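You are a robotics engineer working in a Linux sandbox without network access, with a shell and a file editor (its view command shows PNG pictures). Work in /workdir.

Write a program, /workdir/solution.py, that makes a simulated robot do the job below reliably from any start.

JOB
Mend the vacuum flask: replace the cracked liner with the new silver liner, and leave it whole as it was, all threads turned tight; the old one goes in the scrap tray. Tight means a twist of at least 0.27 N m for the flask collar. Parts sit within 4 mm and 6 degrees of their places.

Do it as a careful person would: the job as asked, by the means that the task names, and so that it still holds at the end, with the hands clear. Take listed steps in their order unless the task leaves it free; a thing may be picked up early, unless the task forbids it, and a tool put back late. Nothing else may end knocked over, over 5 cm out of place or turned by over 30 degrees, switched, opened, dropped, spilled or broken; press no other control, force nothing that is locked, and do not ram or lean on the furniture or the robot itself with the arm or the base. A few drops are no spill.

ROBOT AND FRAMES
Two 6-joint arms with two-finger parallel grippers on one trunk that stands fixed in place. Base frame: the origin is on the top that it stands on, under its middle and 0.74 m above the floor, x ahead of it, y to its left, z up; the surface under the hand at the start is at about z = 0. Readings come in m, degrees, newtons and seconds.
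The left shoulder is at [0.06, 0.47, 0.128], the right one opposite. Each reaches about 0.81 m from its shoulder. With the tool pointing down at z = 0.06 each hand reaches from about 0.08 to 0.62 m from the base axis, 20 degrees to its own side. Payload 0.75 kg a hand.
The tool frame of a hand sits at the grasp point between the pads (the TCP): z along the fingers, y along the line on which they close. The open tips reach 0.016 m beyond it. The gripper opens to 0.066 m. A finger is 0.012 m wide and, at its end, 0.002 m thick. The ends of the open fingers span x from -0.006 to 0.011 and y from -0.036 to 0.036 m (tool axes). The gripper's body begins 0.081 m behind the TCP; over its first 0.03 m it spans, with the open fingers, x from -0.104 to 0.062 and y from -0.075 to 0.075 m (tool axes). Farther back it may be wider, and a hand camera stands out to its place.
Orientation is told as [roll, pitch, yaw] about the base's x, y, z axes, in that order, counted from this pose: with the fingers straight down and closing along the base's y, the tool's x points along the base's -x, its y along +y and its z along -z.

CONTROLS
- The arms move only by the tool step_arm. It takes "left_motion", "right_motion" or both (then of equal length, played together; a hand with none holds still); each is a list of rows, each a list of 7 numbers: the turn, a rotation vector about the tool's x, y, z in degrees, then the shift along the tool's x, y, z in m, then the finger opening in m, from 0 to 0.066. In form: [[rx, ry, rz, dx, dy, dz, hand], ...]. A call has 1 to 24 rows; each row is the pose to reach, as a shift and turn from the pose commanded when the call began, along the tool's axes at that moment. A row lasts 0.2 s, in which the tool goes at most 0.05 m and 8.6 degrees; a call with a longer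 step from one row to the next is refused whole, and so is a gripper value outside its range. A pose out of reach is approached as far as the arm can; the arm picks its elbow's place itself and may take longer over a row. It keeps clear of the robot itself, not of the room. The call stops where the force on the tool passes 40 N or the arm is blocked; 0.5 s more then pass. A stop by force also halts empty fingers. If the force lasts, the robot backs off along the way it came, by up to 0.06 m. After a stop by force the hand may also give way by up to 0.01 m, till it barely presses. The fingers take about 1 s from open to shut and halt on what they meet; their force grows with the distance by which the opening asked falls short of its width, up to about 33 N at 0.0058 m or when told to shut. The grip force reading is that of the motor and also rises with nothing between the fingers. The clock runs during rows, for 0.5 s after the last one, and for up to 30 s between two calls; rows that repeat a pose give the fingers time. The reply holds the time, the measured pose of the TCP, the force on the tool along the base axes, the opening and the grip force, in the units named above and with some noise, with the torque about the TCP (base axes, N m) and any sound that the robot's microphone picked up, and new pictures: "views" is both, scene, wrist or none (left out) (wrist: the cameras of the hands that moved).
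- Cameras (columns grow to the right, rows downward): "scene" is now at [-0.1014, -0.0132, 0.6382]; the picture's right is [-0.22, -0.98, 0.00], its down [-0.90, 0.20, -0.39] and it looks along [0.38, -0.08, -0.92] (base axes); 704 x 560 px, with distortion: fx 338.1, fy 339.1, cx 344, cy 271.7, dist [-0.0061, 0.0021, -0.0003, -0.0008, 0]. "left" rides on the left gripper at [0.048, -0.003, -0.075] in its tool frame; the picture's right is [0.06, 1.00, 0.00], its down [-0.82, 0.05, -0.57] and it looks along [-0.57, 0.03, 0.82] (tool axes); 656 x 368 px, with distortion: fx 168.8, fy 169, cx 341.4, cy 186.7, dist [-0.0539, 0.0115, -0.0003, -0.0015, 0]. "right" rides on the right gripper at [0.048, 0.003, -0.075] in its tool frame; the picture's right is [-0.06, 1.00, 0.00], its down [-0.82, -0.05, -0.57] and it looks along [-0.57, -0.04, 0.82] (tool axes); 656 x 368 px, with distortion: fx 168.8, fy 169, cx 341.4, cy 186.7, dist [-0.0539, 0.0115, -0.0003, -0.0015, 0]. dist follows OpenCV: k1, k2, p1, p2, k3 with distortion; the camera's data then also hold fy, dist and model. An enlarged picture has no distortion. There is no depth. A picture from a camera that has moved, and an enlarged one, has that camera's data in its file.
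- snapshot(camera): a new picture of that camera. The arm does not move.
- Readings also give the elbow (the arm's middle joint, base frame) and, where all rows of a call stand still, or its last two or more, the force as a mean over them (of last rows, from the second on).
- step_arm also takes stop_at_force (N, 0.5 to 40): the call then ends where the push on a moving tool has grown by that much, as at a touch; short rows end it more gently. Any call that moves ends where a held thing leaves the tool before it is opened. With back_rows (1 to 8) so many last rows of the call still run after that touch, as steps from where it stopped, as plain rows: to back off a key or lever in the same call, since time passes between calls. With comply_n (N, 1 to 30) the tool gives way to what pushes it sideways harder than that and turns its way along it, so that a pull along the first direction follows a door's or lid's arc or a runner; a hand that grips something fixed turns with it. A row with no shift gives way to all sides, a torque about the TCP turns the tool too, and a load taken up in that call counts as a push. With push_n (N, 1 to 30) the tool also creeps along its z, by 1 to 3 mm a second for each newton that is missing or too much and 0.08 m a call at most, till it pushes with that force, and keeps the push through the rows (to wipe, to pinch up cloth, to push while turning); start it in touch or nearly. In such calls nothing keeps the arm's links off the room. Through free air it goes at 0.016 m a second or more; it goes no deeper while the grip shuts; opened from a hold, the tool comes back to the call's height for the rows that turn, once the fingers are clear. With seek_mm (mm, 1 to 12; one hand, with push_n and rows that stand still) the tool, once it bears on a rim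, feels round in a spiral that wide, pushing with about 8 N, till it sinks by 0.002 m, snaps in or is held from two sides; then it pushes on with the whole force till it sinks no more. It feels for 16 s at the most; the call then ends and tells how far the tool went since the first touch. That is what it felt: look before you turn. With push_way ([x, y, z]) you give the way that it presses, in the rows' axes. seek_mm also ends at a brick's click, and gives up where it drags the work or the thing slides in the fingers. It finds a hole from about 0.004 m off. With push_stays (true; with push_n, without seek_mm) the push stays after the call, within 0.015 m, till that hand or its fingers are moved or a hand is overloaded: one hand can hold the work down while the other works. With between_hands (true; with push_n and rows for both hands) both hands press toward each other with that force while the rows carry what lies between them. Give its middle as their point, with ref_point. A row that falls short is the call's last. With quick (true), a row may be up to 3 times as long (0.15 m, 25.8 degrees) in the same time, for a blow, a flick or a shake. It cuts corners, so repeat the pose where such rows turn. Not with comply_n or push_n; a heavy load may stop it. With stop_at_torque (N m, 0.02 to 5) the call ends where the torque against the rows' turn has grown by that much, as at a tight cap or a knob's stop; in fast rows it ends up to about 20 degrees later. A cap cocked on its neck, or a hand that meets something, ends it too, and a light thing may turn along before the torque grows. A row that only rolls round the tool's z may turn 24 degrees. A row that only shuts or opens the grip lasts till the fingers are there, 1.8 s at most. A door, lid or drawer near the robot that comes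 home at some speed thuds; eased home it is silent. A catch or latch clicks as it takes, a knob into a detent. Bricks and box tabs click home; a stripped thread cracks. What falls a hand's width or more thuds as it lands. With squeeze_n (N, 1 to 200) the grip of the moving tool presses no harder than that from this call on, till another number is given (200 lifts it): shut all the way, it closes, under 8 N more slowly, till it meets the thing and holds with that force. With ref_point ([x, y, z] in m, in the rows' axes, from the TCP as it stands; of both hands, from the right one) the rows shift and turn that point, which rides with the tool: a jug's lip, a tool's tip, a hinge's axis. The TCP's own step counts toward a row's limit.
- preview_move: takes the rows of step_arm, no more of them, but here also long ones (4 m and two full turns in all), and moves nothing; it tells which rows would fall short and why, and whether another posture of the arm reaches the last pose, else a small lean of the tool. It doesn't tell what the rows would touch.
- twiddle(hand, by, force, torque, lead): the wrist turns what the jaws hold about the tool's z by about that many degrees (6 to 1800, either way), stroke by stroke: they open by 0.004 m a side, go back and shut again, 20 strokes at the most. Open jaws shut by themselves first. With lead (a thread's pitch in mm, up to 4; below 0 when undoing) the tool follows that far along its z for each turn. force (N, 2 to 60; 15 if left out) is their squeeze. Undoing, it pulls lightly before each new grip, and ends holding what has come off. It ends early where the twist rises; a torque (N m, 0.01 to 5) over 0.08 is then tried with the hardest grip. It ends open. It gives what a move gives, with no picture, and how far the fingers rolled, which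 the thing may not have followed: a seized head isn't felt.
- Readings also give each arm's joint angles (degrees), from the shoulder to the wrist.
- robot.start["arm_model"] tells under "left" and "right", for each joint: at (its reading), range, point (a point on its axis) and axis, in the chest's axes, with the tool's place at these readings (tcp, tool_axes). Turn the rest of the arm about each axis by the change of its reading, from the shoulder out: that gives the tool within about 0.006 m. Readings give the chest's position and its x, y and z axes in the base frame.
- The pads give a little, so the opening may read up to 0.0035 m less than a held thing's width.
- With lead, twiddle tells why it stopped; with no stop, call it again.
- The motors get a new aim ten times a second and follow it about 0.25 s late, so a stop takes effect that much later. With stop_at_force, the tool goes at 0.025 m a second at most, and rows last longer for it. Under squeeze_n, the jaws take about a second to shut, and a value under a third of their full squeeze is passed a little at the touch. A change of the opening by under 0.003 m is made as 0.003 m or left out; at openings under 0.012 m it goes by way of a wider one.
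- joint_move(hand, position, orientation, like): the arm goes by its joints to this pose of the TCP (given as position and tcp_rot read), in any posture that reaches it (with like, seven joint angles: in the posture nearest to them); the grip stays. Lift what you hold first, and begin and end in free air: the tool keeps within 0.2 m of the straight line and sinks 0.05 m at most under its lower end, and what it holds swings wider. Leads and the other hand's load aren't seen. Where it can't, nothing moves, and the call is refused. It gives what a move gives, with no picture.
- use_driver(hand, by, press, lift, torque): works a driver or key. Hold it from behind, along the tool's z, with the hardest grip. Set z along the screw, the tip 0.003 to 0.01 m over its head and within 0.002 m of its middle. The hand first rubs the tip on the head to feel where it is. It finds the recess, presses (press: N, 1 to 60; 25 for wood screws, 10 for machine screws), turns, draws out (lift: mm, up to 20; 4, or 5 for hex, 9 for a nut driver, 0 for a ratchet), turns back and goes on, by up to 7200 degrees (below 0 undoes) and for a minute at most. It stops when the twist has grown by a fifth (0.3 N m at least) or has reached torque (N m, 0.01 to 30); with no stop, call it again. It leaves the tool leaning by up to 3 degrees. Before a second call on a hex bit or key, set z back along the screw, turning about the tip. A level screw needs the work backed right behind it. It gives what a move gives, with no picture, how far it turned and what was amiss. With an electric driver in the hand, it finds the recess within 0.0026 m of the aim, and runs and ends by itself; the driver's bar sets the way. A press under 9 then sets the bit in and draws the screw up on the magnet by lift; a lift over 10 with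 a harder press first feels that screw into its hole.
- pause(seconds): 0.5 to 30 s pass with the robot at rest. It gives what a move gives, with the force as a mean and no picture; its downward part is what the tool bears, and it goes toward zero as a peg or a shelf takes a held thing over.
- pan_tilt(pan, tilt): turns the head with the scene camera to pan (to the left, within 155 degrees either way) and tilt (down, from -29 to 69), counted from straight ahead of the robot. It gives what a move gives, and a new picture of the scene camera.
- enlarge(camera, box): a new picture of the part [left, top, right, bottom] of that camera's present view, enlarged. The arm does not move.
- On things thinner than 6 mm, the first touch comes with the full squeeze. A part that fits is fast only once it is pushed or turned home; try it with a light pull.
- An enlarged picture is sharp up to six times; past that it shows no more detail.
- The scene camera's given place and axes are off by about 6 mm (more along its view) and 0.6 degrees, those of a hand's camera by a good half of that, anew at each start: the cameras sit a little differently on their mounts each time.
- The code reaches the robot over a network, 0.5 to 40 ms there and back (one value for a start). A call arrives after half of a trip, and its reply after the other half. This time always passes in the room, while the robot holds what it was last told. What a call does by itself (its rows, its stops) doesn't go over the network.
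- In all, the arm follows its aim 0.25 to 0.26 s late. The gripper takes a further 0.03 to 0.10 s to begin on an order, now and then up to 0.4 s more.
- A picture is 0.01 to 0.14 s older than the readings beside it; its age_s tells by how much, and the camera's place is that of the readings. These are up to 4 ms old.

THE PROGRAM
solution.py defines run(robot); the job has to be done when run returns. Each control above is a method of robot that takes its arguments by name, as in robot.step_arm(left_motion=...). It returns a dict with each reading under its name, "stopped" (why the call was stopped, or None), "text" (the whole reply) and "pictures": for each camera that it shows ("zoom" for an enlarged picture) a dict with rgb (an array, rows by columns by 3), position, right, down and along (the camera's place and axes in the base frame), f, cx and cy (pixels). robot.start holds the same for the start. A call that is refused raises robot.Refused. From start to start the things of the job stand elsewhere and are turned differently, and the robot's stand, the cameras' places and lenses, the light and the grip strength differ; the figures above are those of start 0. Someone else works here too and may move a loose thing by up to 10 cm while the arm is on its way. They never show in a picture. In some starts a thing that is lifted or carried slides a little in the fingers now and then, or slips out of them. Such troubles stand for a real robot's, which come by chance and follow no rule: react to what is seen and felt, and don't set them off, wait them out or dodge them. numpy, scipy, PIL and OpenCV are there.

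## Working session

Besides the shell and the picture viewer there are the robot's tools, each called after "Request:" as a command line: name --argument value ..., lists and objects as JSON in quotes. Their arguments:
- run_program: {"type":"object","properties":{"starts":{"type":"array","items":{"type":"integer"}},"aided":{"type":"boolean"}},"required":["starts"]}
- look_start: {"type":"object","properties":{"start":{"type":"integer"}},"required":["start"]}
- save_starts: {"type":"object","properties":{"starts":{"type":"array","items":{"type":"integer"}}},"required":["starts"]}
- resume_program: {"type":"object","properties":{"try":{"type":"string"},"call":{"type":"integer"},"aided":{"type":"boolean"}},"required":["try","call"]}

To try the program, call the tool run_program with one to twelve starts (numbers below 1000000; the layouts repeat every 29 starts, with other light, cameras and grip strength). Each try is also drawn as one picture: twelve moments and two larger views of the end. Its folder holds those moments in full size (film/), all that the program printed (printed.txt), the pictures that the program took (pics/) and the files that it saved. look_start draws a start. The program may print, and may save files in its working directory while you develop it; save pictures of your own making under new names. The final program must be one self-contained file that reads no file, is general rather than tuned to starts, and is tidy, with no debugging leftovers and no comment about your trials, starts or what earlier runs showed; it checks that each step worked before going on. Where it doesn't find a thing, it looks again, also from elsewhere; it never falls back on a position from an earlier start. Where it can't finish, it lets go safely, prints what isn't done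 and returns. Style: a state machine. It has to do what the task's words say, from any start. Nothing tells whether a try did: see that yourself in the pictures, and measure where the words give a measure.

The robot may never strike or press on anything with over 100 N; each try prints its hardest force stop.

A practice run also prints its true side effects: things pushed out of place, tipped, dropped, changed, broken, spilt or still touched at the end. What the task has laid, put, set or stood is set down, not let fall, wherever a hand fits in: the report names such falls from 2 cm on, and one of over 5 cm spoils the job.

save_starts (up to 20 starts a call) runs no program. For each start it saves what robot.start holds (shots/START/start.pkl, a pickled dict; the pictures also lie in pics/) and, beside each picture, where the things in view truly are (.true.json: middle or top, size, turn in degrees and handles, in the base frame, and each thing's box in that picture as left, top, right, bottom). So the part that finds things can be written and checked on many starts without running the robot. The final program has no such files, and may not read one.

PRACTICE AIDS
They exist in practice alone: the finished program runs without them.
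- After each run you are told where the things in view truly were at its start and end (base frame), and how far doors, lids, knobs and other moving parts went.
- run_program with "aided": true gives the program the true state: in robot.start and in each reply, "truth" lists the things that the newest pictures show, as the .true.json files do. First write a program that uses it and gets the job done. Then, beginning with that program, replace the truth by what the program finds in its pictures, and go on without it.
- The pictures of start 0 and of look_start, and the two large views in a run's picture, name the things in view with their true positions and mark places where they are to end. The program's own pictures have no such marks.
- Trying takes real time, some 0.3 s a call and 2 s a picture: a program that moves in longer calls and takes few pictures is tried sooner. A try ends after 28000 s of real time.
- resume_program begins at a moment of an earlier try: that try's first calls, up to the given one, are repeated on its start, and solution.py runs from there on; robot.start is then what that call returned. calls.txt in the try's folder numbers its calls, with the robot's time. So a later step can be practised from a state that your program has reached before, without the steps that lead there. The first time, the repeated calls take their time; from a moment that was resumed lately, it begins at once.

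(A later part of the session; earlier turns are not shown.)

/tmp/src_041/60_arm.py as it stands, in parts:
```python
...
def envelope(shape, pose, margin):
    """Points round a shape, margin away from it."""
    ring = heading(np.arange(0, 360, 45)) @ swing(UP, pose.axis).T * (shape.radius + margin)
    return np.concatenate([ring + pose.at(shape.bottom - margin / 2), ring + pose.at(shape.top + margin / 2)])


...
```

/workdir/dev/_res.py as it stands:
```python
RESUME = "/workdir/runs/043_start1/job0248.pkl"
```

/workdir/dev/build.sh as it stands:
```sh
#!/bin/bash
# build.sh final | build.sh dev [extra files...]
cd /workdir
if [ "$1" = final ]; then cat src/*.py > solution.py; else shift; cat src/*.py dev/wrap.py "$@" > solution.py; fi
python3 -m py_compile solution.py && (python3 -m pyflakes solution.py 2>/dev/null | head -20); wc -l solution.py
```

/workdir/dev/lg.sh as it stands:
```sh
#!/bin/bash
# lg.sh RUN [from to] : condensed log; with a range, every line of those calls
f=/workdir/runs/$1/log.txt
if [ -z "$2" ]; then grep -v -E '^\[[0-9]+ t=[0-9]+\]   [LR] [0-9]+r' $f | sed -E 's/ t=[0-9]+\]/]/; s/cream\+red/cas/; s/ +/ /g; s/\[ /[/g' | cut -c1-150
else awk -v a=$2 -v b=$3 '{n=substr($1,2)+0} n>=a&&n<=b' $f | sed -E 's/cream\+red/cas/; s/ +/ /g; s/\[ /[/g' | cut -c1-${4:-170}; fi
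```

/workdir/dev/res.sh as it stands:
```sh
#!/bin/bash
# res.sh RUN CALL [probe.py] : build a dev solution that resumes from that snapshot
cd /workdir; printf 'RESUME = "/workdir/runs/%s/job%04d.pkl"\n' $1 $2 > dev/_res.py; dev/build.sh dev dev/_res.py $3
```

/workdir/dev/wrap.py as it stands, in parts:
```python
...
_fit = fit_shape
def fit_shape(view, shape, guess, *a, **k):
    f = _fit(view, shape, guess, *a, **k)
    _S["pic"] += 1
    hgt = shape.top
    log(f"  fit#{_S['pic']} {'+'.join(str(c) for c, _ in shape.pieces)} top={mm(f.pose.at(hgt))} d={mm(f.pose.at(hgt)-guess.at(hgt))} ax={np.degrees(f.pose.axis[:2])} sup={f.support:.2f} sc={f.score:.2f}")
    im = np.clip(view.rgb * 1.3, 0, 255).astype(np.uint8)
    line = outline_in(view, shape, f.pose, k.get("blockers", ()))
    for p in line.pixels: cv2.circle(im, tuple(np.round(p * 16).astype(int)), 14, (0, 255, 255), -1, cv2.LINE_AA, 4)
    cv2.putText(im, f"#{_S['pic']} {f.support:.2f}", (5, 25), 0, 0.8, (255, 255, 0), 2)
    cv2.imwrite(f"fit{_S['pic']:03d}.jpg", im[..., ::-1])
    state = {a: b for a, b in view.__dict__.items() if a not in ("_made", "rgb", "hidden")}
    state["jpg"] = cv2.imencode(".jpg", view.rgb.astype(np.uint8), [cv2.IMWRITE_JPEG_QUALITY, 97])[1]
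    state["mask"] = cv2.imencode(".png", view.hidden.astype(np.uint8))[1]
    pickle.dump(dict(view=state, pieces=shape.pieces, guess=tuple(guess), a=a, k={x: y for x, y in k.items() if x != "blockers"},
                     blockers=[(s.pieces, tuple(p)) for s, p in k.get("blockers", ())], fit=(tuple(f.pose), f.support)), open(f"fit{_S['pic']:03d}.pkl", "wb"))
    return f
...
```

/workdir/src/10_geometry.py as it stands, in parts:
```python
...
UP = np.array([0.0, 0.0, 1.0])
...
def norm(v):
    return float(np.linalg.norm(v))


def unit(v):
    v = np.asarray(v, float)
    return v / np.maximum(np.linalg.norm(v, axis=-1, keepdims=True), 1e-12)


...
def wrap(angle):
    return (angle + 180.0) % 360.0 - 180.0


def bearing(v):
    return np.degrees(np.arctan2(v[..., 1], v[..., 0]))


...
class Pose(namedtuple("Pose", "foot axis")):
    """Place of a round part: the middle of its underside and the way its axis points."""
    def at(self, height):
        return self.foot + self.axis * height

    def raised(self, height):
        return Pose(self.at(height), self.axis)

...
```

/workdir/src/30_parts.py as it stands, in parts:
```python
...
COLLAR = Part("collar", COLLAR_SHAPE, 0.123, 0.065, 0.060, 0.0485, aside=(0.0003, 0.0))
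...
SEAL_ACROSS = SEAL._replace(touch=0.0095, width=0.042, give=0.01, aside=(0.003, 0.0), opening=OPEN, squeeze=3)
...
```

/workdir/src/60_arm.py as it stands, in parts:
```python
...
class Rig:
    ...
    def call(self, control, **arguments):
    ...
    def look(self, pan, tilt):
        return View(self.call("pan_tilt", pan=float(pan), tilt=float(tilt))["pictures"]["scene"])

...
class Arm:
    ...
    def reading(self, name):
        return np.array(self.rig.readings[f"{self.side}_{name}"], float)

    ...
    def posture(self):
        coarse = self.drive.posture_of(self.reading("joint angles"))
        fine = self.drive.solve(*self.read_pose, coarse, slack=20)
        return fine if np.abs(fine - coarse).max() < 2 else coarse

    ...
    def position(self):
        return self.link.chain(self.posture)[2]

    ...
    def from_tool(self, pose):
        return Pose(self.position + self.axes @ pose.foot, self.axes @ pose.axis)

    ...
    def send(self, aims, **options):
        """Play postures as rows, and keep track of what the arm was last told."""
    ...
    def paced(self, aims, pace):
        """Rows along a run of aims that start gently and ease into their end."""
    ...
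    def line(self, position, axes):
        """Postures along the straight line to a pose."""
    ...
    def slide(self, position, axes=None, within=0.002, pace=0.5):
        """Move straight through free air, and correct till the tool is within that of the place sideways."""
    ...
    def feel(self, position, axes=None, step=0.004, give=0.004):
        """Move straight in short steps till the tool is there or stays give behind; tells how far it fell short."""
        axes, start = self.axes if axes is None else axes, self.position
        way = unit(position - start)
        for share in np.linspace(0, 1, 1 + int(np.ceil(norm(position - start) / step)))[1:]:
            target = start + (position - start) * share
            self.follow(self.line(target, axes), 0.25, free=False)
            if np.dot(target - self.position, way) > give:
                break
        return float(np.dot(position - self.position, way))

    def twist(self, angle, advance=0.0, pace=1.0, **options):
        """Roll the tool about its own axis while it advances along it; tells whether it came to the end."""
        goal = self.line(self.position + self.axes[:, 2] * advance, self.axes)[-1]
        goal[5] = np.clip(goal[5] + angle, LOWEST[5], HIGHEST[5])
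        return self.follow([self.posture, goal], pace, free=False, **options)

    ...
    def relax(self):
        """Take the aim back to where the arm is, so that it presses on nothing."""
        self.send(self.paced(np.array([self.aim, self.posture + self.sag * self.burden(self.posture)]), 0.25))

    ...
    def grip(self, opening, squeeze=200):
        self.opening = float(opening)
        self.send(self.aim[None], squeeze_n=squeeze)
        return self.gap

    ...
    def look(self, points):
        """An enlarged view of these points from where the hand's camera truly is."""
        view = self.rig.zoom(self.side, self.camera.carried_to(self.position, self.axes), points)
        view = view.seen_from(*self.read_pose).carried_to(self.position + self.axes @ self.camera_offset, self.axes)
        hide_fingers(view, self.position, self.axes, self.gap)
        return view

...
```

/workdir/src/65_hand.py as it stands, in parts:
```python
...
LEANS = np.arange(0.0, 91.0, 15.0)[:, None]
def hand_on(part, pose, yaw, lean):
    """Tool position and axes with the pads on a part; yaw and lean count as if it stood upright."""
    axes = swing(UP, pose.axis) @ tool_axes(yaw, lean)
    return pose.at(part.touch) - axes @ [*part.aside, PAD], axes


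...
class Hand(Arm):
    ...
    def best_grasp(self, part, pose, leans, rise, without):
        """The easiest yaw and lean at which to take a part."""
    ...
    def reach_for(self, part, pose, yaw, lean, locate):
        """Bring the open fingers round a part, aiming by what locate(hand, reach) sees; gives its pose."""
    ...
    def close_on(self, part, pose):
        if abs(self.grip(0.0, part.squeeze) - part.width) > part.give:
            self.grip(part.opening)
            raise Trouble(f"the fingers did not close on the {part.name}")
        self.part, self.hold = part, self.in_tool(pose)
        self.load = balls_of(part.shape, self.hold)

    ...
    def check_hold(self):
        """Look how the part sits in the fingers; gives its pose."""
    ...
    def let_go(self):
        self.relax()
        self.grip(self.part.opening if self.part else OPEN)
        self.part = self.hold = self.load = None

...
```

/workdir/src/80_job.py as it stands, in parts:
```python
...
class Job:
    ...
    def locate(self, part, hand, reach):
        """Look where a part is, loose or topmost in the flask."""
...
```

```bash
cd /workdir && python3 - <<'EOF'
s=open("dev/wrap.py").read()
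s=s.replace('''    f = _fit(view, shape, guess, *a, **k)
''','''    if len(a) > 3: a, k = a[:3], dict(blockers=a[3])
    f = _fit(view, shape, guess, *a, **k)
''')
open("dev/wrap.py","w").write(s)
EOF
dev/lg.sh 046_start0 | awk '/TAKE_OFF inside=\[.cracked liner., .seal., .collar.\]/{f=1} f' | grep -v "feel short" | head -75 | cut -c1-135
```

```text
[131] == TAKE_OFF inside=['cracked liner', 'seal', 'collar']
[133] fit#31 cream top=[118.9 -121.6 188.8] d=[0. 0.5 0.4] ax=[-0. 0.1] sup=0.76 sc=0.74
[136] fit#32 cream top=[119. -122. 188.8] d=[0.1 0.2 0.4] ax=[-0.1 0.1] sup=0.75 sc=0.77
[142] fit#33 cream top=[119.3 -121.7 188.7] d=[0.4 0.4 0.3] ax=[0.1 0.3] sup=0.77 sc=0.73
[143] > grip_collar height 0.3
[150] fit#34 cream top=[121.9 -122.7 192.4] d=[2.6 -0.9 4. ] ax=[0.7 0.5] sup=0.70 sc=0.66
[152] > grip_collar height 4.0
[159] fit#35 cream top=[125.5 -125.4 195.6] d=[3.7 -2.7 7.2] ax=[-0. 0.3] sup=0.71 sc=0.65
[162] > grip_collar height 7.2
[169] fit#36 cream top=[126.7 -126.2 197.6] d=[1.2 -0.8 9.2] ax=[0.4 0. ] sup=0.72 sc=0.66
[175] > grip_collar height 9.2
[176] !! TROUBLE the right arm was stopped in row 13 (right hand): the held thing left the tool; the commanded pose is now the measured
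[176] == RECOVER inside=['cracked liner', 'seal', 'collar']
[182] == SURVEY inside=['cracked liner', 'seal', 'collar']
[185] fit#37 None top=[1.3 -331.3 173.2] d=[-0. -1.9 -2.8] ax=[-0.3 -0.2] sup=0.81 sc=0.75
[185] > find_part new liner True [1.4 -329.4 -0. ]
[185] == TAKE_OFF inside=['cracked liner', 'seal', 'collar']
[187] fit#38 cream top=[146.6 -135. 195.2] d=[20. -8.8 6.8] ax=[0.8 0.6] sup=0.28 sc=0.17
[187] !! TROUBLE the collar is not where it should be
[187] == RECOVER inside=['cracked liner', 'seal', 'collar']
[193] == SURVEY inside=['cracked liner', 'seal', 'collar']
[196] fit#39 cas+orange+cream top=[153.3 -126.4 193.3] d=[26.7 -0.1 4.9] ax=[-0.3 1.6] sup=0.69 sc=0.62
[196] handle 83 q=0.54
[196] > find_flask True [156.2 -130.4 -1.6] 83.0
[197] fit#40 None top=[1.4 -331.4 173.1] d=[0. -2. -2.9] ax=[-0.3 -0.2] sup=0.81 sc=0.75
[197] > find_part new liner True [1.4 -329.4 -0. ]
[197] == TAKE_OFF inside=['cracked liner', 'seal', 'collar']
[199] fit#41 cream top=[152.9 -125.9 197. ] d=[-3.3 4.2 8.6] ax=[-0.9 2.2] sup=0.78 sc=0.73
[203] fit#42 cream top=[152.8 -126.1 197.7] d=[-3.4 4. 9.3] ax=[-0.9 2.2] sup=0.73 sc=0.67
[209] fit#43 cream top=[152.2 -126.1 197.5] d=[-3.9 4.1 9.1] ax=[-1.1 2.4] sup=0.77 sc=0.68
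[214] > grip_collar height 9.1
[220] fit#44 cream top=[153. -129. 198.9] d=[0.7 -2.6 10.5] ax=[-0.8 1.5] sup=0.70 sc=0.64
[223] > grip_collar height 10.5
[230] fit#45 cream top=[153.2 -129.8 198.7] d=[0.1 -0.6 10.3] ax=[-0.6 1.3] sup=0.77 sc=0.65
[233] > grip_collar height 10.3
[234] !! TROUBLE the right arm was stopped in row 16 (right hand): the held thing left the tool; the commanded pose is now the measured
[234] == RECOVER inside=['cracked liner', 'seal', 'collar']
[239] == SURVEY inside=['cracked liner', 'seal', 'collar']
[242] fit#46 None top=[1.3 -331.3 173.3] d=[-0. -1.9 -2.7] ax=[-0.3 -0.2] sup=0.82 sc=0.76
[242] > find_part new liner True [1.4 -329.4 -0. ]
[242] == TAKE_OFF inside=['cracked liner', 'seal', 'collar']
[247] fit#47 cream top=[178.3 -120.1 198.6] d=[25. 9.8 10.2] ax=[-1.8 4. ] sup=0.76 sc=0.57
[251] fit#48 cream top=[177.7 -120.5 198.1] d=[24.4 9.4 9.8] ax=[-1.9 3.7] sup=0.74 sc=0.53
[260] fit#49 cream top=[174.1 -127.9 188.8] d=[20.8 2. 0.4] ax=[-1.7 -0.6] sup=0.34 sc=0.23
[260] !! TROUBLE the collar is not where it should be
[260] == RECOVER inside=['cracked liner', 'seal', 'collar']
[265] == SURVEY inside=['cracked liner', 'seal', 'collar']
[268] fit#50 cas+orange+cream top=[180.1 -121.6 191. ] d=[26.8 8.3 2.7] ax=[-1. 3.] sup=0.63 sc=0.53
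[268] handle 95 q=0.46
[268] > find_flask True [183.4 -127.4 -1.6] 95.0
[269] fit#51 None top=[1.4 -331.3 173.2] d=[-0. -1.9 -2.8] ax=[-0.3 -0.2] sup=0.82 sc=0.76
[269] > find_part new liner True [1.4 -329.4 -0. ]
[269] == TAKE_OFF inside=['cracked liner', 'seal', 'collar']
[272] fit#52 cream top=[177.8 -120.7 198.2] d=[-5.5 6.5 9.8] ax=[-1.8 3.7] sup=0.78 sc=0.59
[277] fit#53 cream top=[177.7 -121.1 198.4] d=[-5.6 6.1 10. ] ax=[-1.8 3.5] sup=0.73 sc=0.60
[285] fit#54 cream top=[178.4 -124. 198.7] d=[-4.9 3.1 10.3] ax=[-1.6 2.9] sup=0.66 sc=0.60
[290] > grip_collar height 10.3
[297] fit#55 cream top=[178.3 -124.6 199. ] d=[-0.3 -0.2 10.6] ax=[-1.7 2.5] sup=0.73 sc=0.65
[300] > grip_collar height 10.6
[307] fit#56 cream top=[177.8 -124.5 199.2] d=[-0.7 0.4 10.8] ax=[-1.6 2.5] sup=0.77 sc=0.66
[310] > grip_collar height 10.8
[321] fit#57 cream top=[174.8 -134.9 263.3] d=[-7.4 -9.7 -2.1] ax=[-3.8 -5.1] sup=0.82 sc=0.55
[321] > check_hold collar touch@[-11.2 1. 8.4] tilt [-5.8 1.2]
[325] fit#58 cream top=[299.7 -479.1 86.4] d=[0.2 -0.4 -0.3] ax=[0.3 -0.2] sup=0.80 sc=0.65
[325] > check_hold collar touch@[-10.8 1.2 8.6] tilt [-5.6 1. ]
[328] > lower short -1.6 target [300. -480. 0.]
[334] == SURVEY inside=['cracked liner', 'seal']
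[337] fit#59 None top=[1.4 -331.3 173.2] d=[-0. -1.9 -2.8] ax=[-0.3 -0.2] sup=0.81 sc=0.75
[337] > find_part new liner True [1.4 -329.4 -0. ]
[337] == TAKE_OFF inside=['cracked liner', 'seal']
[340] fit#60 cas top=[184. -127.1 136.9] d=[6. -2.2 3.5] ax=[-2.5 2. ] sup=0.73 sc=0.62
[341] fit#61 tarnish+orange top=[182.1 -123.2 190.4] d=[0.5 2. 0.6] ax=[-2.9 2. ] sup=0.62 sc=0.62
[344] fit#62 tarnish+orange top=[182. -123.3 190.1] d=[0.3 1.9 0.3] ax=[-2.7 2.1] sup=0.67 sc=0.64
[361] fit#63 orange top=[181.2 -124. 208.6] d=[0.5 -0.1 -4.3] ax=[-2.3 0.4] sup=0.66 sc=0.56
[361] > check_hold seal touch@[2.7 0.4 10.8] tilt [1.4 -1.7]
```

```bash
cd /workdir && dev/lg.sh 046_start0 143 182 140 | grep -v fit; dev/lg.sh 046_start10 | grep -B12 -A3 "TROUBLE" | grep -v "feel short" | cut -c1-130 | head -24
```

```text
[143 t=256] R 1r p=[114.1 -122.1 189.9] q=[79.8 -0.5 98. 2.4 83.3 18.4] F=[0.0, -1.9, 1.4] Mz=-0.01 gap=47.8/33 {'squeeze_n': 200} 
[143 t=256] > grip_collar height 0.3
[144 t=259] R 13r p=[113.4 -122.8 191. ] q=[79.8 -0.4 97.7 2.5 83.8 -76.6] F=[-2.3, -10.5, -5.8] Mz=-0.09 gap=47.8/32 
[145 t=262] R 13r p=[114.6 -122.8 192.3] q=[79.7 -0.5 97.5 2.5 84. -159.5] F=[1.0, -0.1, -7.4] Mz=-0.1 gap=47.8/33 
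[146 t=264] R 4r p=[114.6 -122.7 192.4] q=[79.7 -0.5 97.5 2.5 84. -159.5] F=[-0.7, -1.9, -6.3] Mz=-0.02 gap=47.8/33 
[147 t=264] R 1r p=[115. -122.7 192.5] q=[79.7 -0.5 97.4 2.3 84. -159.5] F=[1.4, 0.1, -0.3] Mz=0.01 gap=65.8/0 {'squeeze_n': 200} 
[148 t=269] R 22r p=[114.3 -122.5 193.1] q=[79.7 -0.5 97.4 2.4 84. 11.1] F=[0.0, -0.3, -1.6] Mz=0.01 gap=65.8/0 
[149 t=274] R 21r p=[114.4 -122.6 193.6] q=[79.6 -0.5 97.4 2.6 84. 159.5] F=[0.0, 1.7, 0.2] Mz=0.02 gap=65.8/0 
[151 t=276] R 4r p=[116.5 -123.7 194.9] q=[79.4 -0.8 97.4 2.5 84.2 159.5] F=[0.8, 8.0, 1.2] Mz=-0.06 gap=65.8/0 
[152 t=278] R 1r p=[116.6 -124.2 195.1] q=[79.4 -0.9 97.4 2.4 84.2 159.5] F=[1.1, 9.5, 0.4] Mz=0.04 gap=48.8/33 {'squeeze_n': 200} 
[152 t=278] > grip_collar height 4.0
[153 t=283] R 22r p=[116.9 -123.8 197.8] q=[79.3 -1. 97.1 2.4 84.5 -10.9] F=[-1.1, -2.0, -12.1] Mz=-0.13 gap=48.8/33 
[154 t=288] R 21r p=[118. -125.4 199.2] q=[79.2 -1. 96.8 2.2 85. -159.9] F=[0.2, -1.9, -6.9] Mz=-0.1 gap=48.8/33 
[155 t=289] R 4r p=[117.8 -125.3 199.2] q=[79.3 -1.1 96.8 2.1 85. -160. ] F=[-1.1, -1.4, -3.7] Mz=0.03 gap=48.8/32 
[156 t=290] R 1r p=[117.6 -125.2 199.4] q=[79.2 -1.1 96.8 2.2 85. -160. ] F=[-0.8, -0.6, -1.9] Mz=0.01 gap=65.8/0 {'squeeze_n': 200} 
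[157 t=295] R 22r p=[117.7 -124.6 199.9] q=[79.2 -1.1 96.8 2.2 85. 10.5] F=[-0.5, 1.7, 0.1] Mz=0.01 gap=65.8/0 
[158 t=300] R 21r p=[117.7 -124.4 200.3] q=[79.3 -1.1 96.7 2.2 84.9 160. ] F=[0.8, 2.7, 1.4] Mz=0.03 gap=65.8/0 
[160 t=302] R 4r p=[119. -126.7 198.5] q=[78.9 -1.5 97.5 2.5 84.6 159.7] F=[0.9, 8.7, 3.3] Mz=0.04 gap=65.8/0 
[161 t=303] R 4r p=[119.6 -127.1 198.4] q=[78.7 -1.5 97.5 2.5 84.6 159.3] F=[0.4, 0.5, 2.6] Mz=0.0 gap=65.8/0 
[162 t=305] R 1r p=[119.6 -127.2 198.2] q=[78.7 -1.5 97.5 2.5 84.6 159.3] F=[-0.2, 0.6, 5.8] Mz=0.02 gap=48.2/32 {'squeeze_n': 200} 
[162 t=305] > grip_collar height 7.2
[163 t=310] R 22r p=[121.1 -125.3 199.8] q=[78.5 -1. 96.7 2.5 85.1 -11.4] F=[-0.7, 1.5, 2.7] Mz=-0.07 gap=48.4/34 
[164 t=314] R 21r p=[120.2 -126.2 205.8] q=[78.6 -1.7 96.3 2.5 85.6 -160.4] F=[0.6, 0.0, -3.5] Mz=-0.03 gap=48.4/33 
[165 t=316] R 4r p=[119.6 -126.2 205.9] q=[78.8 -1.7 96.3 2.4 85.6 -160.3] F=[0.5, -0.4, -2.0] Mz=0.05 gap=48.4/33 
[166 t=317] R 1r p=[119.3 -126.1 206.1] q=[78.8 -1.7 96.3 2.5 85.6 -160.3] F=[-0.8, -1.4, -2.6] Mz=-0.02 gap=66.0/0 {'squeeze_n': 200} 
[167 t=322] R 22r p=[120. -126.3 206.8] q=[78.7 -1.8 96.2 2.5 85.7 10.2] F=[-2.3, 0.5, -0.6] Mz=0.01 gap=66.0/0 
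[168 t=326] R 21r p=[120.2 -125.8 207.2] q=[78.6 -1.8 96.2 2.6 85.5 159.8] F=[-0.5, -2.8, -2.9] Mz=0.01 gap=66.0/0 
[170 t=328] R 4r p=[122.4 -127.7 200.9] q=[78.5 -1.6 97.1 2.1 85.1 160.2] F=[0.9, 1.7, 3.0] Mz=-0.01 gap=66.0/0 
[171 t=330] R 4r p=[119.9 -128. 198.5] q=[78.7 -1.5 97.6 2.5 84.7 159.8] F=[-0.1, -0.1, 1.8] Mz=-0.05 gap=66.0/0 
[172 t=331] R 4r p=[121.1 -125.5 203.6] q=[78.6 -1.5 96.5 2.3 85.2 159.7] F=[-0.9, -6.8, -4.0] Mz=-0.03 gap=66.0/0 
[173 t=332] R 4r p=[121.6 -126.4 201.4] q=[78.5 -1.5 96.9 2.3 84.9 159.6] F=[-0.5, -0.8, 1.9] Mz=-0.02 gap=66.0/0 
[174 t=334] R 4r p=[121.6 -127.5 200. ] q=[78.4 -1.5 97.2 2.6 84.9 159.5] F=[0.6, 2.8, 2.4] Mz=0.0 gap=66.0/0 
[175 t=335] R 1r p=[121.1 -127.8 199.8] q=[78.4 -1.4 97.2 2.6 85. 159.5] F=[-1.9, 0.1, 2.4] Mz=-0.01 gap=48.6/33 {'squeeze_n': 200} 
[175 t=335] > grip_collar height 9.2
[176 t=339] R 22r p=[116.7 -127.6 200.5] q=[78.8 -1.3 97. 3.2 85.7 66.4] F=[-0.9, -1.0, -1.0] Mz=-0.01 gap=0.0/26 stopped in row 13 (right h
[176 t=339] !! TROUBLE the right arm was stopped in row 13 (right hand): the held thing left the tool; the commanded pose is now the measure
[176 t=339] == RECOVER inside=['cracked liner', 'seal', 'collar']
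[177 t=340] R 4r p=[116.4 -127.7 201.2] q=[78.8 -1.3 96.9 3.3 85.7 66.7] F=[0.0, 0.3, -3.9] Mz=-0.01 gap=0.0/26 
[178 t=342] R 4r p=[116.5 -127.5 201.7] q=[78.7 -1.4 96.8 3.3 85.7 66.7] F=[0.6, 1.7, -3.0] Mz=-0.03 gap=0.0/26 
[179 t=343] R 1r p=[116.6 -127.3 202.7] q=[78.8 -1.5 96.7 3.3 85.7 67. ] F=[0.2, -0.3, -4.5] Mz=0.02 gap=66.0/0 {'squeeze_n': 200} 
[180 t=345] R 8r p=[117.7 -128. 254.8] q=[78.6 -2.4 87.8 3.3 94.3 67. ] F=[-1.6, -7.0, -6.2] Mz=-0.03 gap=66.0/0 
[181 t=347] R 4r p=[116.1 -126.8 249.3] q=[78.8 -1.6 88. 3.3 94.4 67. ] F=[-1.2, -2.8, -0.9] Mz=0.01 gap=66.0/0 
[182 t=348] R 1r p=[116.1 -126.9 249.2] q=[78.8 -1.6 88. 3.3 94.5 67. ] F=[0.0, -2.8, -1.1] Mz=0.01 gap=66.0/0 {'squeeze_n': 200} 
[182 t=348] == SURVEY inside=['cracked liner', 'seal', 'collar']
[202] == SURVEY inside=['cracked liner', 'seal']
[206] fit#39 None top=[-35.3 -99. 175.1] d=[-0.1 -0.1 -0.9] ax=[-0.1 0. ] sup=0.76 sc=0.75
[206] > find_part new liner True [-35.2 -98.9 -0. ]
[206] == TAKE_OFF inside=['cracked liner', 'seal']
[208] fit#40 cas top=[120.5 -81.9 132.4] d=[-1.3 6.3 -2.5] ax=[-2.3 -2.9] sup=0.58 sc=0.65
[209] fit#41 tarnish+orange top=[120.2 -87.4 189.3] d=[1.8 -2.8 4. ] ax=[-1.8 -3.2] sup=0.65 sc=0.71
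[213] fit#42 tarnish+orange top=[120. -87.5 189.4] d=[1.6 -2.9 4. ] ax=[-1.8 -3.1] sup=0.64 sc=0.72
[229] fit#43 orange top=[118.1 -90.9 200.5] d=[-0.2 -0.8 -8. ] ax=[-3.2 -6.9] sup=0.74 sc=0.67
[229] > check_hold seal touch@[3.3 0.8 13.9] tilt [3.9 1.8]
[230] !! TROUBLE the right arm was stopped in row 17 (right hand): the held thing left the tool; the commanded pose is now the mea
[230] == RECOVER inside=['cracked liner']
[235] == SURVEY inside=['cracked liner']
[239] fit#44 orange top=[122.2 -88.1 162.1] d=[3. -4.6 -1.3] ax=[-2.3 -2.6] sup=0.07 sc=0.12
```

```bash
cd /workdir && n=$(grep -m1 "TROUBLE" runs/046_start6/log.txt | sed -E 's/\[([0-9]+).*/\1/'); dev/lg.sh 046_start6 $((n-9)) $((n+1)) 140; grep -h check_hold runs/046_start*/log.txt | cut -c1-90 | awk '{$1="";$2="";$3="";$4=""; print}' | sed -E 's/ +/ /g; s/\[ /[/g' | paste - - - | head -30
```

```text
[374 t=658] R 4r p=[-21.6 -267. 35. ] q=[111.3 -13.4 145. 0.8 46.7 19.8] F=[-3.2, 6.5, -0.4] Mz=0.01 gap=65.5/0 
[375 t=660] R 4r p=[-20.2 -267.9 33.8] q=[111.1 -13.4 145.2 0.8 46.6 19.8] F=[-2.6, 5.4, -0.5] Mz=0.01 gap=65.5/0 
[376 t=660] fit#65 orange top=[-39.2 -276.9 11.1] d=[0.2 -0.3 0.4] ax=[-0.1 -0.3] sup=0.79 sc=0.81
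[377 t=662] R 1r p=[-19.7 -268.2 33.6] q=[110.9 -13.5 145.3 0.9 46.6 19.5] F=[-2.2, 4.6, -1.7] Mz=0.02 gap=22.2/0 {'squeeze_n': 200} 
[378 t=663] R 4r p=[-20.1 -267.6 28. ] q=[111. -12.5 145.9 0.9 44.9 19.7] F=[-0.3, 1.9, 4.9] Mz=-0.01 gap=22.2/0 
[379 t=665] R 4r p=[-20.6 -267.9 22.2] q=[111.2 -11.4 146.4 0.9 43.2 19.8] F=[-0.6, 0.9, 4.9] Mz=0.03 gap=22.2/0 
[379 t=665] > feel short 0.3 off [-0.4 0.4 0.3]
[380 t=666] R 4r p=[-20.7 -268. 19.1] q=[111.2 -10.8 146.6 0.9 42.5 19.8] F=[-0.3, 1.4, 5.3] Mz=0.02 gap=22.2/0 
[381 t=667] R 4r p=[-20.8 -267.3 15.6] q=[111.2 -10. 146.8 0.9 41.5 19.8] F=[-0.1, 1.4, 3.5] Mz=0.06 gap=22.2/0 
[382 t=669] R 4r p=[-20.9 -267.3 15.2] q=[111.2 -10. 146.8 0.9 41.3 19.8] F=[0.7, -4.2, 31.9] Mz=-0.04 gap=22.4/2 
[383 t=670] R 4r p=[-20.8 -267.4 15.2] q=[111.3 -10. 146.9 0.7 41.3 20.1] F=[1.9, -0.9, 5.1] Mz=-0.03 gap=22.4/0 stopped in row 4 (right han
[383 t=670] !! TROUBLE the right arm was stopped in row 4 (right hand): the force on the tool passed its limit at 52 N (the readings are fro
[383 t=670] == RECOVER inside=['new liner']
[384 t=672] R 4r p=[-20.7 -267. 15.3] q=[111.2 -10. 146.9 0.8 41.3 20.3] F=[-1.4, 2.8, -1.8] Mz=-0.01 gap=22.2/0 stops so far: 1, the hardes
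 flask touch@[1.7 0.9 7. ] tilt [-0. 0.4]	 flask touch@[1. 0.9 6.9] tilt [-0. 0.5]	 cup touch@[2.6 0.8 7.3] tilt [0.4 0.1]
 cup touch@[2.4 0.7 7.7] tilt [0.4 -0. ]	 cork touch@[1.3 1.1 6.5] tilt [-1.4 0.1]	 cork touch@[1. 1.6 7. ] tilt [-1.5 0.8]
 collar touch@[-11.2 1. 8.4] tilt [-5.8 1.2]	 collar touch@[-10.8 1.2 8.6] tilt [-5.6 1. ]	 seal touch@[2.7 0.4 10.8] tilt [1.4 -1.7]
 seal touch@[2.9 1.2 11.7] tilt [1.6 0.2]	 cracked liner touch@[0.9 -1. 8.7] tilt [-41.6 0.4]	 cracked liner touch@[1.7 -1. 8.1] tilt [-41.5 0.1]
 new liner touch@[2.6 1.3 8.5] tilt [-0.4 0.9]	 new liner touch@[2.9 1.3 8.2] tilt [-0.6 0.9]	 seal touch@[2.4 22.9 9.1] tilt [0.7 0.1]
 seal touch@[2.5 22.5 9.1] tilt [0.5 0.1]	 seal touch@[2.8 22.4 8.3] tilt [3. -1.4]	 new liner touch@[2.4 0.7 7.7] tilt [0.1 0.9]
 new liner touch@[2.4 0.7 7.4] tilt [0. 0.9]	 flask touch@[1.8 0.4 7.3] tilt [0.3 -0.2]	 flask touch@[1.7 0.9 7. ] tilt [0.3 -0.2]
 cup touch@[2.1 0.6 7.8] tilt [0.1 0.5]	 cup touch@[1.8 0.6 7.6] tilt [-0.2 0.5]	 cork touch@[1.3 0.5 6. ] tilt [0.5 0.5]
 cork touch@[0.8 0.8 6.4] tilt [0.3 0.2]	 collar touch@[0. 0.9 7.3] tilt [0.1 0.1]	 collar touch@[0.6 1. 7.6] tilt [-0.1 0.2]
 seal touch@[0.8 0.3 11.4] tilt [3.2 -0.6]	 seal touch@[-0.2 0.5 12.1] tilt [5.8 -0.4]	 cracked liner touch@[2.3 -0. 7.2] tilt [-40.4 0.4]
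 cracked liner touch@[2.3 -0.2 7.3] tilt [-40.7 0.1]	 new liner touch@[2.4 1. 8.5] tilt [-0.3 1.3]	 new liner touch@[2.4 0.6 8.4] tilt [-0.4 1.3]
 seal touch@[2.3 22.4 9. ] tilt [-0.3 -0.8]	 seal touch@[3.2 22.7 9.3] tilt [-0.4 -0.6]	 seal touch@[3. 22.6 8.7] tilt [-1.5 -1.4]
 flask touch@[1.7 -0.4 5.4] tilt [-0.2 0. ]	 flask touch@[1.6 0.5 5. ] tilt [-0.2 -0.4]	 cup touch@[2.4 0.8 7.2] tilt [1.3 0.6]
 cup touch@[2.9 0.8 6.6] tilt [0.4 0.2]	 cork touch@[1.9 1.1 7.8] tilt [1.3 0.6]	 cork touch@[2.1 0.8 8. ] tilt [0.4 0.7]
 collar touch@[-0.2 -0.3 7.5] tilt [0.7 0.2]	 collar touch@[-0.5 -0. 7.8] tilt [0.8 0.2]	 seal touch@[3.3 0.8 13.9] tilt [3.9 1.8]
 flask touch@[2.3 0.7 7.5] tilt [0.1 0. ]	 flask touch@[2.3 1. 7.7] tilt [0.1 0.4]	 cup touch@[1.8 0.7 7.5] tilt [1.7 0.1]
 cup touch@[2.1 0.9 7. ] tilt [0.4 0.3]	 cork touch@[1. 0.3 6. ] tilt [-2. -0.6]	 cork touch@[1.5 0.7 6.2] tilt [0.9 -0.2]
 collar touch@[0. 1. 8.8] tilt [0.6 1.2]	 collar touch@[0.1 0.7 9.4] tilt [0.5 0.7]	 seal touch@[2.4 0.9 14.7] tilt [0.2 -1.4]
 seal touch@[2. 1.1 14.9] tilt [0.3 -1.6]	 cracked liner touch@[1.6 0.7 8. ] tilt [-40.4 0.1]	 cracked liner touch@[1.7 0.7 7.8] tilt [-40.6 0.2]
 new liner touch@[1.5 0.7 8. ] tilt [0.1 0.3]	 new liner touch@[1.3 0.7 8.1] tilt [0.1 0.3]	
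```

```bash
cd /workdir && python3 - <<'EOF'
def sub(path, old, new, count=1):
    s = open(path).read()
    assert s.count(old) >= 1, (path, old)
    open(path, "w").write(s.replace(old, new, count))
sub("src/60_arm.py", '''        """Move straight in short steps till the tool is there or stays give behind; tells how far it fell short."""
        axes, start = self.axes if axes is None else axes, self.position
        way = unit(position - start)
''', '''        """Move straight in short steps till the tool is there or stays give behind; tells how far it fell short.

        Near its shoulder the arm is stiffer, so both lengths shrink there."""
        axes, start = self.axes if axes is None else axes, self.position
        way = unit(position - start)
        step, give = np.array([step, give]) * np.clip(norm((start - self.link.shoulder)[:2]) / 0.33, 0.6, 1) ** 2
''')
EOF
cat > dev/p_sq.py <<'EOF'
def PROBE(job):
    room, h = job.room, job.worker
    job.steadier.grip(0.03); job.steadier.grip(0.0)
    part = SEAL_ACROSS._replace(squeeze=SQ)
    pose = room.flask.raised(part.seat)
    yaw, lean = h.best_grasp(part, Pose(pose.foot, UP), LEANS[:1], part.depth + 0.025, ["flask"])
    pose = h.reach_for(part, pose, yaw, lean, partial(job.locate, part))
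    print("tilt", round(room.flask.tilt, 1))
    def t(tag):
        r = h.rig.call("snapshot", camera=h.side)
        z = {x["name"][:3]: x["centre"][2] * 1000 for x in r["truth"] if "centre" in x}
        print(f"{tag} tcp-ring={h.position[2]*1000 - z.get('rub', 0):.0f} ring={z.get('rub', 0):.0f} lin={z.get('cra', 0):.0f} gap={h.gap*1000:.1f}/{h.reading('gripper_force')}", end="; ")
    t("open")
    h.close_on(part, pose); t("shut")
    for i in range(6):
        h.feel(h.position + room.flask.axis * 0.008, step=0.004, give=0.03); t(i)
    for s in (6, 12, 25):
        h.grip(0.0, s); t(f"sq{s}")
    h.look(envelope(part.shape, h.from_tool(h.hold), 0.02))
EOF
echo "SQ = 1.5" > dev/_v.py; dev/res.sh 046_start10 206 "dev/_v.py dev/p_sq.py"
```

```text
2337 solution.py
```

Request:
resume_program --try "runs/046_start10" --call 206 --aided true

```text
start 10: the program ran to its end; ended at 434 s after 45 calls; force stops 0; side effects: vf seal is still touched; vf case is still touched; picture: runs/047_start10/film.png
truly, at the start (base frame, m): flask casing middle [0.186, -0.062, 0.068], turned -133.0 degrees; new silver liner middle [-0.032, -0.1, 0.088], turned 104.0 degrees; flask collar middle [0.204, -0.044, 0.157], turned -133.0 degrees; flask cup middle [0.204, -0.044, 0.194], turned -133.0 degrees; scrap top [0.265, 0.279, 0.004], turned -111.0 degrees; leaflet middle [0.431, -0.145, 0.133], turned -84.0 degrees; scrap tray middle [0.265, 0.279, 0.02], turned -111.0 degrees; liner holder middle [0.152, -0.25, 0.02], turned -90.0 degrees
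truly, at the end (base frame, m): flask casing middle [0.138, -0.058, 0.068], turned 63.0 degrees; new silver liner middle [-0.032, -0.1, 0.088], turned 104.0 degrees; rubber seal middle [0.125, -0.083, 0.198], turned 60.0 degrees; cork middle [0.262, -0.162, 0.018], turned 30.0 degrees; flask collar middle [0.283, -0.36, 0.034], turned 46.0 degrees; flask cup middle [0.002, -0.242, 0.024], turned 44.0 degrees; cracked liner middle [0.125, -0.082, 0.1], turned 60.0 degrees; scrap top [0.265, 0.279, 0.004], turned -111.0 degrees; liner holder middle [0.152, -0.25, 0.02], turned -90.0 degrees; leaflet middle [0.431, -0.145, 0.133], turned -84.0 degrees; scrap tray middle [0.265, 0.279, 0.02], turned -111.0 degrees
tilt 0.6
open tcp-ring=11 ring=160 lin=100 gap=65.8/0.1; shut tcp-ring=10 ring=160 lin=100 gap=50.8/3.4; 0 tcp-ring=10 ring=167 lin=101 gap=50.6/2.5; 1 tcp-ring=9 ring=174 lin=101 gap=50.6/2.8; 2 tcp-ring=9 ring=182 lin=101 gap=50.6/2.8; 3 tcp-ring=9 ring=189 lin=101 gap=50.6/3.0; 4 tcp-ring=14 ring=193 lin=101 gap=43.6/3.2; 5 tcp-ring=15 ring=199 lin=100 gap=41.0/2.6; sq6 tcp-ring=15 ring=199 lin=100 gap=37.9/3.9; sq12 tcp-ring=16 ring=198 lin=100 gap=32.5/9.0; sq25 tcp-ring=16 ring=198 lin=100 gap=27.1/20.9;
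```

```bash
cd /workdir && cat > dev/p_col.py <<'EOF'
def PROBE(job):
    room, h = job.room, job.worker
    pose = room.flask.raised(COLLAR.seat)
    yaw, lean = h.best_grasp(COLLAR, Pose(pose.foot, UP), LEANS[:1], 0.09, ["flask"])
    h.reach_for(COLLAR, pose, yaw, lean, partial(job.locate, COLLAR))
    for k, aside in enumerate(ASIDES):
        part = COLLAR._replace(aside=(aside, 0.0))
        if h.part: h.let_go()
        h.twist(160 - h.posture[5])
        pose = job.locate(COLLAR, h, 0.008)
        position, axes = hand_on(part, pose, bearing(-h.axes[:, 0]), 0.0)
        h.slide(position, axes, within=0.0008)
        h.close_on(part, pose)
        height = np.dot(pose.foot - room.flask.foot, pose.axis); room.flask = pose.raised(-height)
        h.check_hold()
        print(f"\nstroke {k} aside {aside*1000} h={height*1000-123:.1f} tilt={pose.tilt:.1f} x0={h.hold.at(.06)[0]*1000:.1f}", end=": ")
        h.relax()
        for i in range(4):
            goal = h.line(h.position - h.axes[:, 2] * 0.0009, h.axes)[-1]
            step = goal - h.posture; step[5] = -80
            h.send(h.paced(np.array([h.aim, h.aim + step]), 1.0))
            F, M = h.reading("ft_force"), h.reading("moment")[2]
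            h.check_hold()
            print(f"x={h.hold.at(.06)[0]*1000:.1f} F={norm(F[:2]):.0f},{F[2]:.0f} M={M}", end="; ")
EOF
echo "ASIDES = [.0003, .0003, .0003, .0003, .003, .003, .0003, .003]" > dev/_v.py; dev/res.sh 046_start0 131 "dev/_v.py dev/p_col.py"
```

```text
2342 solution.py
```

Request:
resume_program --try "runs/046_start0" --call 131 --aided true

```text
start 0: the program ran to its end; ended at 518 s after 154 calls; force stops 0; side effects: vf collar is still touched; vf case is still touched; picture: runs/048_start0/film.png
truly, at the start (base frame, m): flask casing middle [0.126, -0.126, 0.068], turned -105.0 degrees; new silver liner middle [0.0, -0.33, 0.088], turned 3.0 degrees; flask collar middle [0.133, -0.102, 0.157], turned -105.0 degrees; flask cup middle [0.133, -0.102, 0.194], turned -105.0 degrees; scrap top [0.128, 0.231, 0.004], turned -60.0 degrees; leaflet middle [0.348, -0.162, 0.133], turned -99.0 degrees; liner holder middle [0.102, -0.3, 0.02], turned -90.0 degrees
truly, at the end (base frame, m): flask casing middle [0.136, -0.104, 0.068], turned 65.0 degrees; new silver liner middle [0.0, -0.33, 0.088], turned 3.0 degrees; rubber seal middle [0.127, -0.127, 0.161], turned 100.0 degrees; cork middle [-0.102, -0.138, 0.018], turned 100.0 degrees; flask collar middle [0.13, -0.127, 0.169], turned 90.0 degrees; flask cup middle [-0.021, -0.178, 0.024], turned 54.0 degrees; cracked liner middle [0.126, -0.127, 0.101], turned 101.0 degrees; scrap top [0.128, 0.231, 0.004], turned -60.0 degrees; leaflet middle [0.348, -0.162, 0.133], turned -99.0 degrees; liner holder middle [0.102, -0.3, 0.02], turned -90.0 degrees; scrap tray middle [0.128, 0.231, 0.02], turned -60.0 degrees

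stroke 0 aside 0.3 h=0.7 tilt=0.1 x0=1.4: x=1.8 F=5,0 M=-0.1; x=1.9 F=3,0 M=-0.12; x=1.3 F=3,-2 M=-0.05; x=1.0 F=1,3 M=-0.07; 
stroke 1 aside 0.3 h=3.7 tilt=0.1 x0=0.5: x=0.3 F=4,0 M=-0.09; x=0.9 F=2,0 M=-0.09; x=0.3 F=1,-7 M=-0.12; x=-0.0 F=2,2 M=-0.08; 
stroke 2 aside 0.3 h=7.7 tilt=0.1 x0=0.3: x=0.6 F=3,0 M=-0.08; x=1.1 F=1,-2 M=0.01; x=0.2 F=1,-3 M=-0.01; x=0.3 F=1,-1 M=-0.02; 
stroke 3 aside 0.3 h=8.6 tilt=0.1 x0=-0.6: x=-0.1 F=1,-4 M=-0.03; x=0.4 F=2,-4 M=-0.01; x=0.0 F=3,1 M=-0.07; x=-0.5 F=1,-3 M=-0.03; 
stroke 4 aside 3.0 h=9.2 tilt=0.1 x0=3.2: x=3.5 F=5,-1 M=-0.06; x=4.2 F=2,-2 M=-0.04; x=3.5 F=1,-3 M=-0.04; x=3.0 F=4,-4 M=-0.03; 
stroke 5 aside 3.0 h=9.3 tilt=0.1 x0=3.6: x=3.9 F=4,0 M=-0.02; x=4.1 F=3,-2 M=-0.08; x=3.7 F=1,-2 M=-0.08; x=3.3 F=1,1 M=-0.03; 
stroke 6 aside 0.3 h=8.7 tilt=0.1 x0=-0.7: x=-0.5 F=0,-3 M=-0.06; x=0.0 F=2,-2 M=-0.04; x=-0.6 F=1,-4 M=-0.06; x=-0.8 F=4,-4 M=-0.01; 
stroke 7 aside 3.0 h=9.0 tilt=0.1 x0=3.2: x=3.6 F=4,-1 M=-0.08; x=3.9 F=4,-1 M=-0.05; x=3.5 F=3,-1 M=-0.03; x=3.3 F=1,1 M=-0.03;
```

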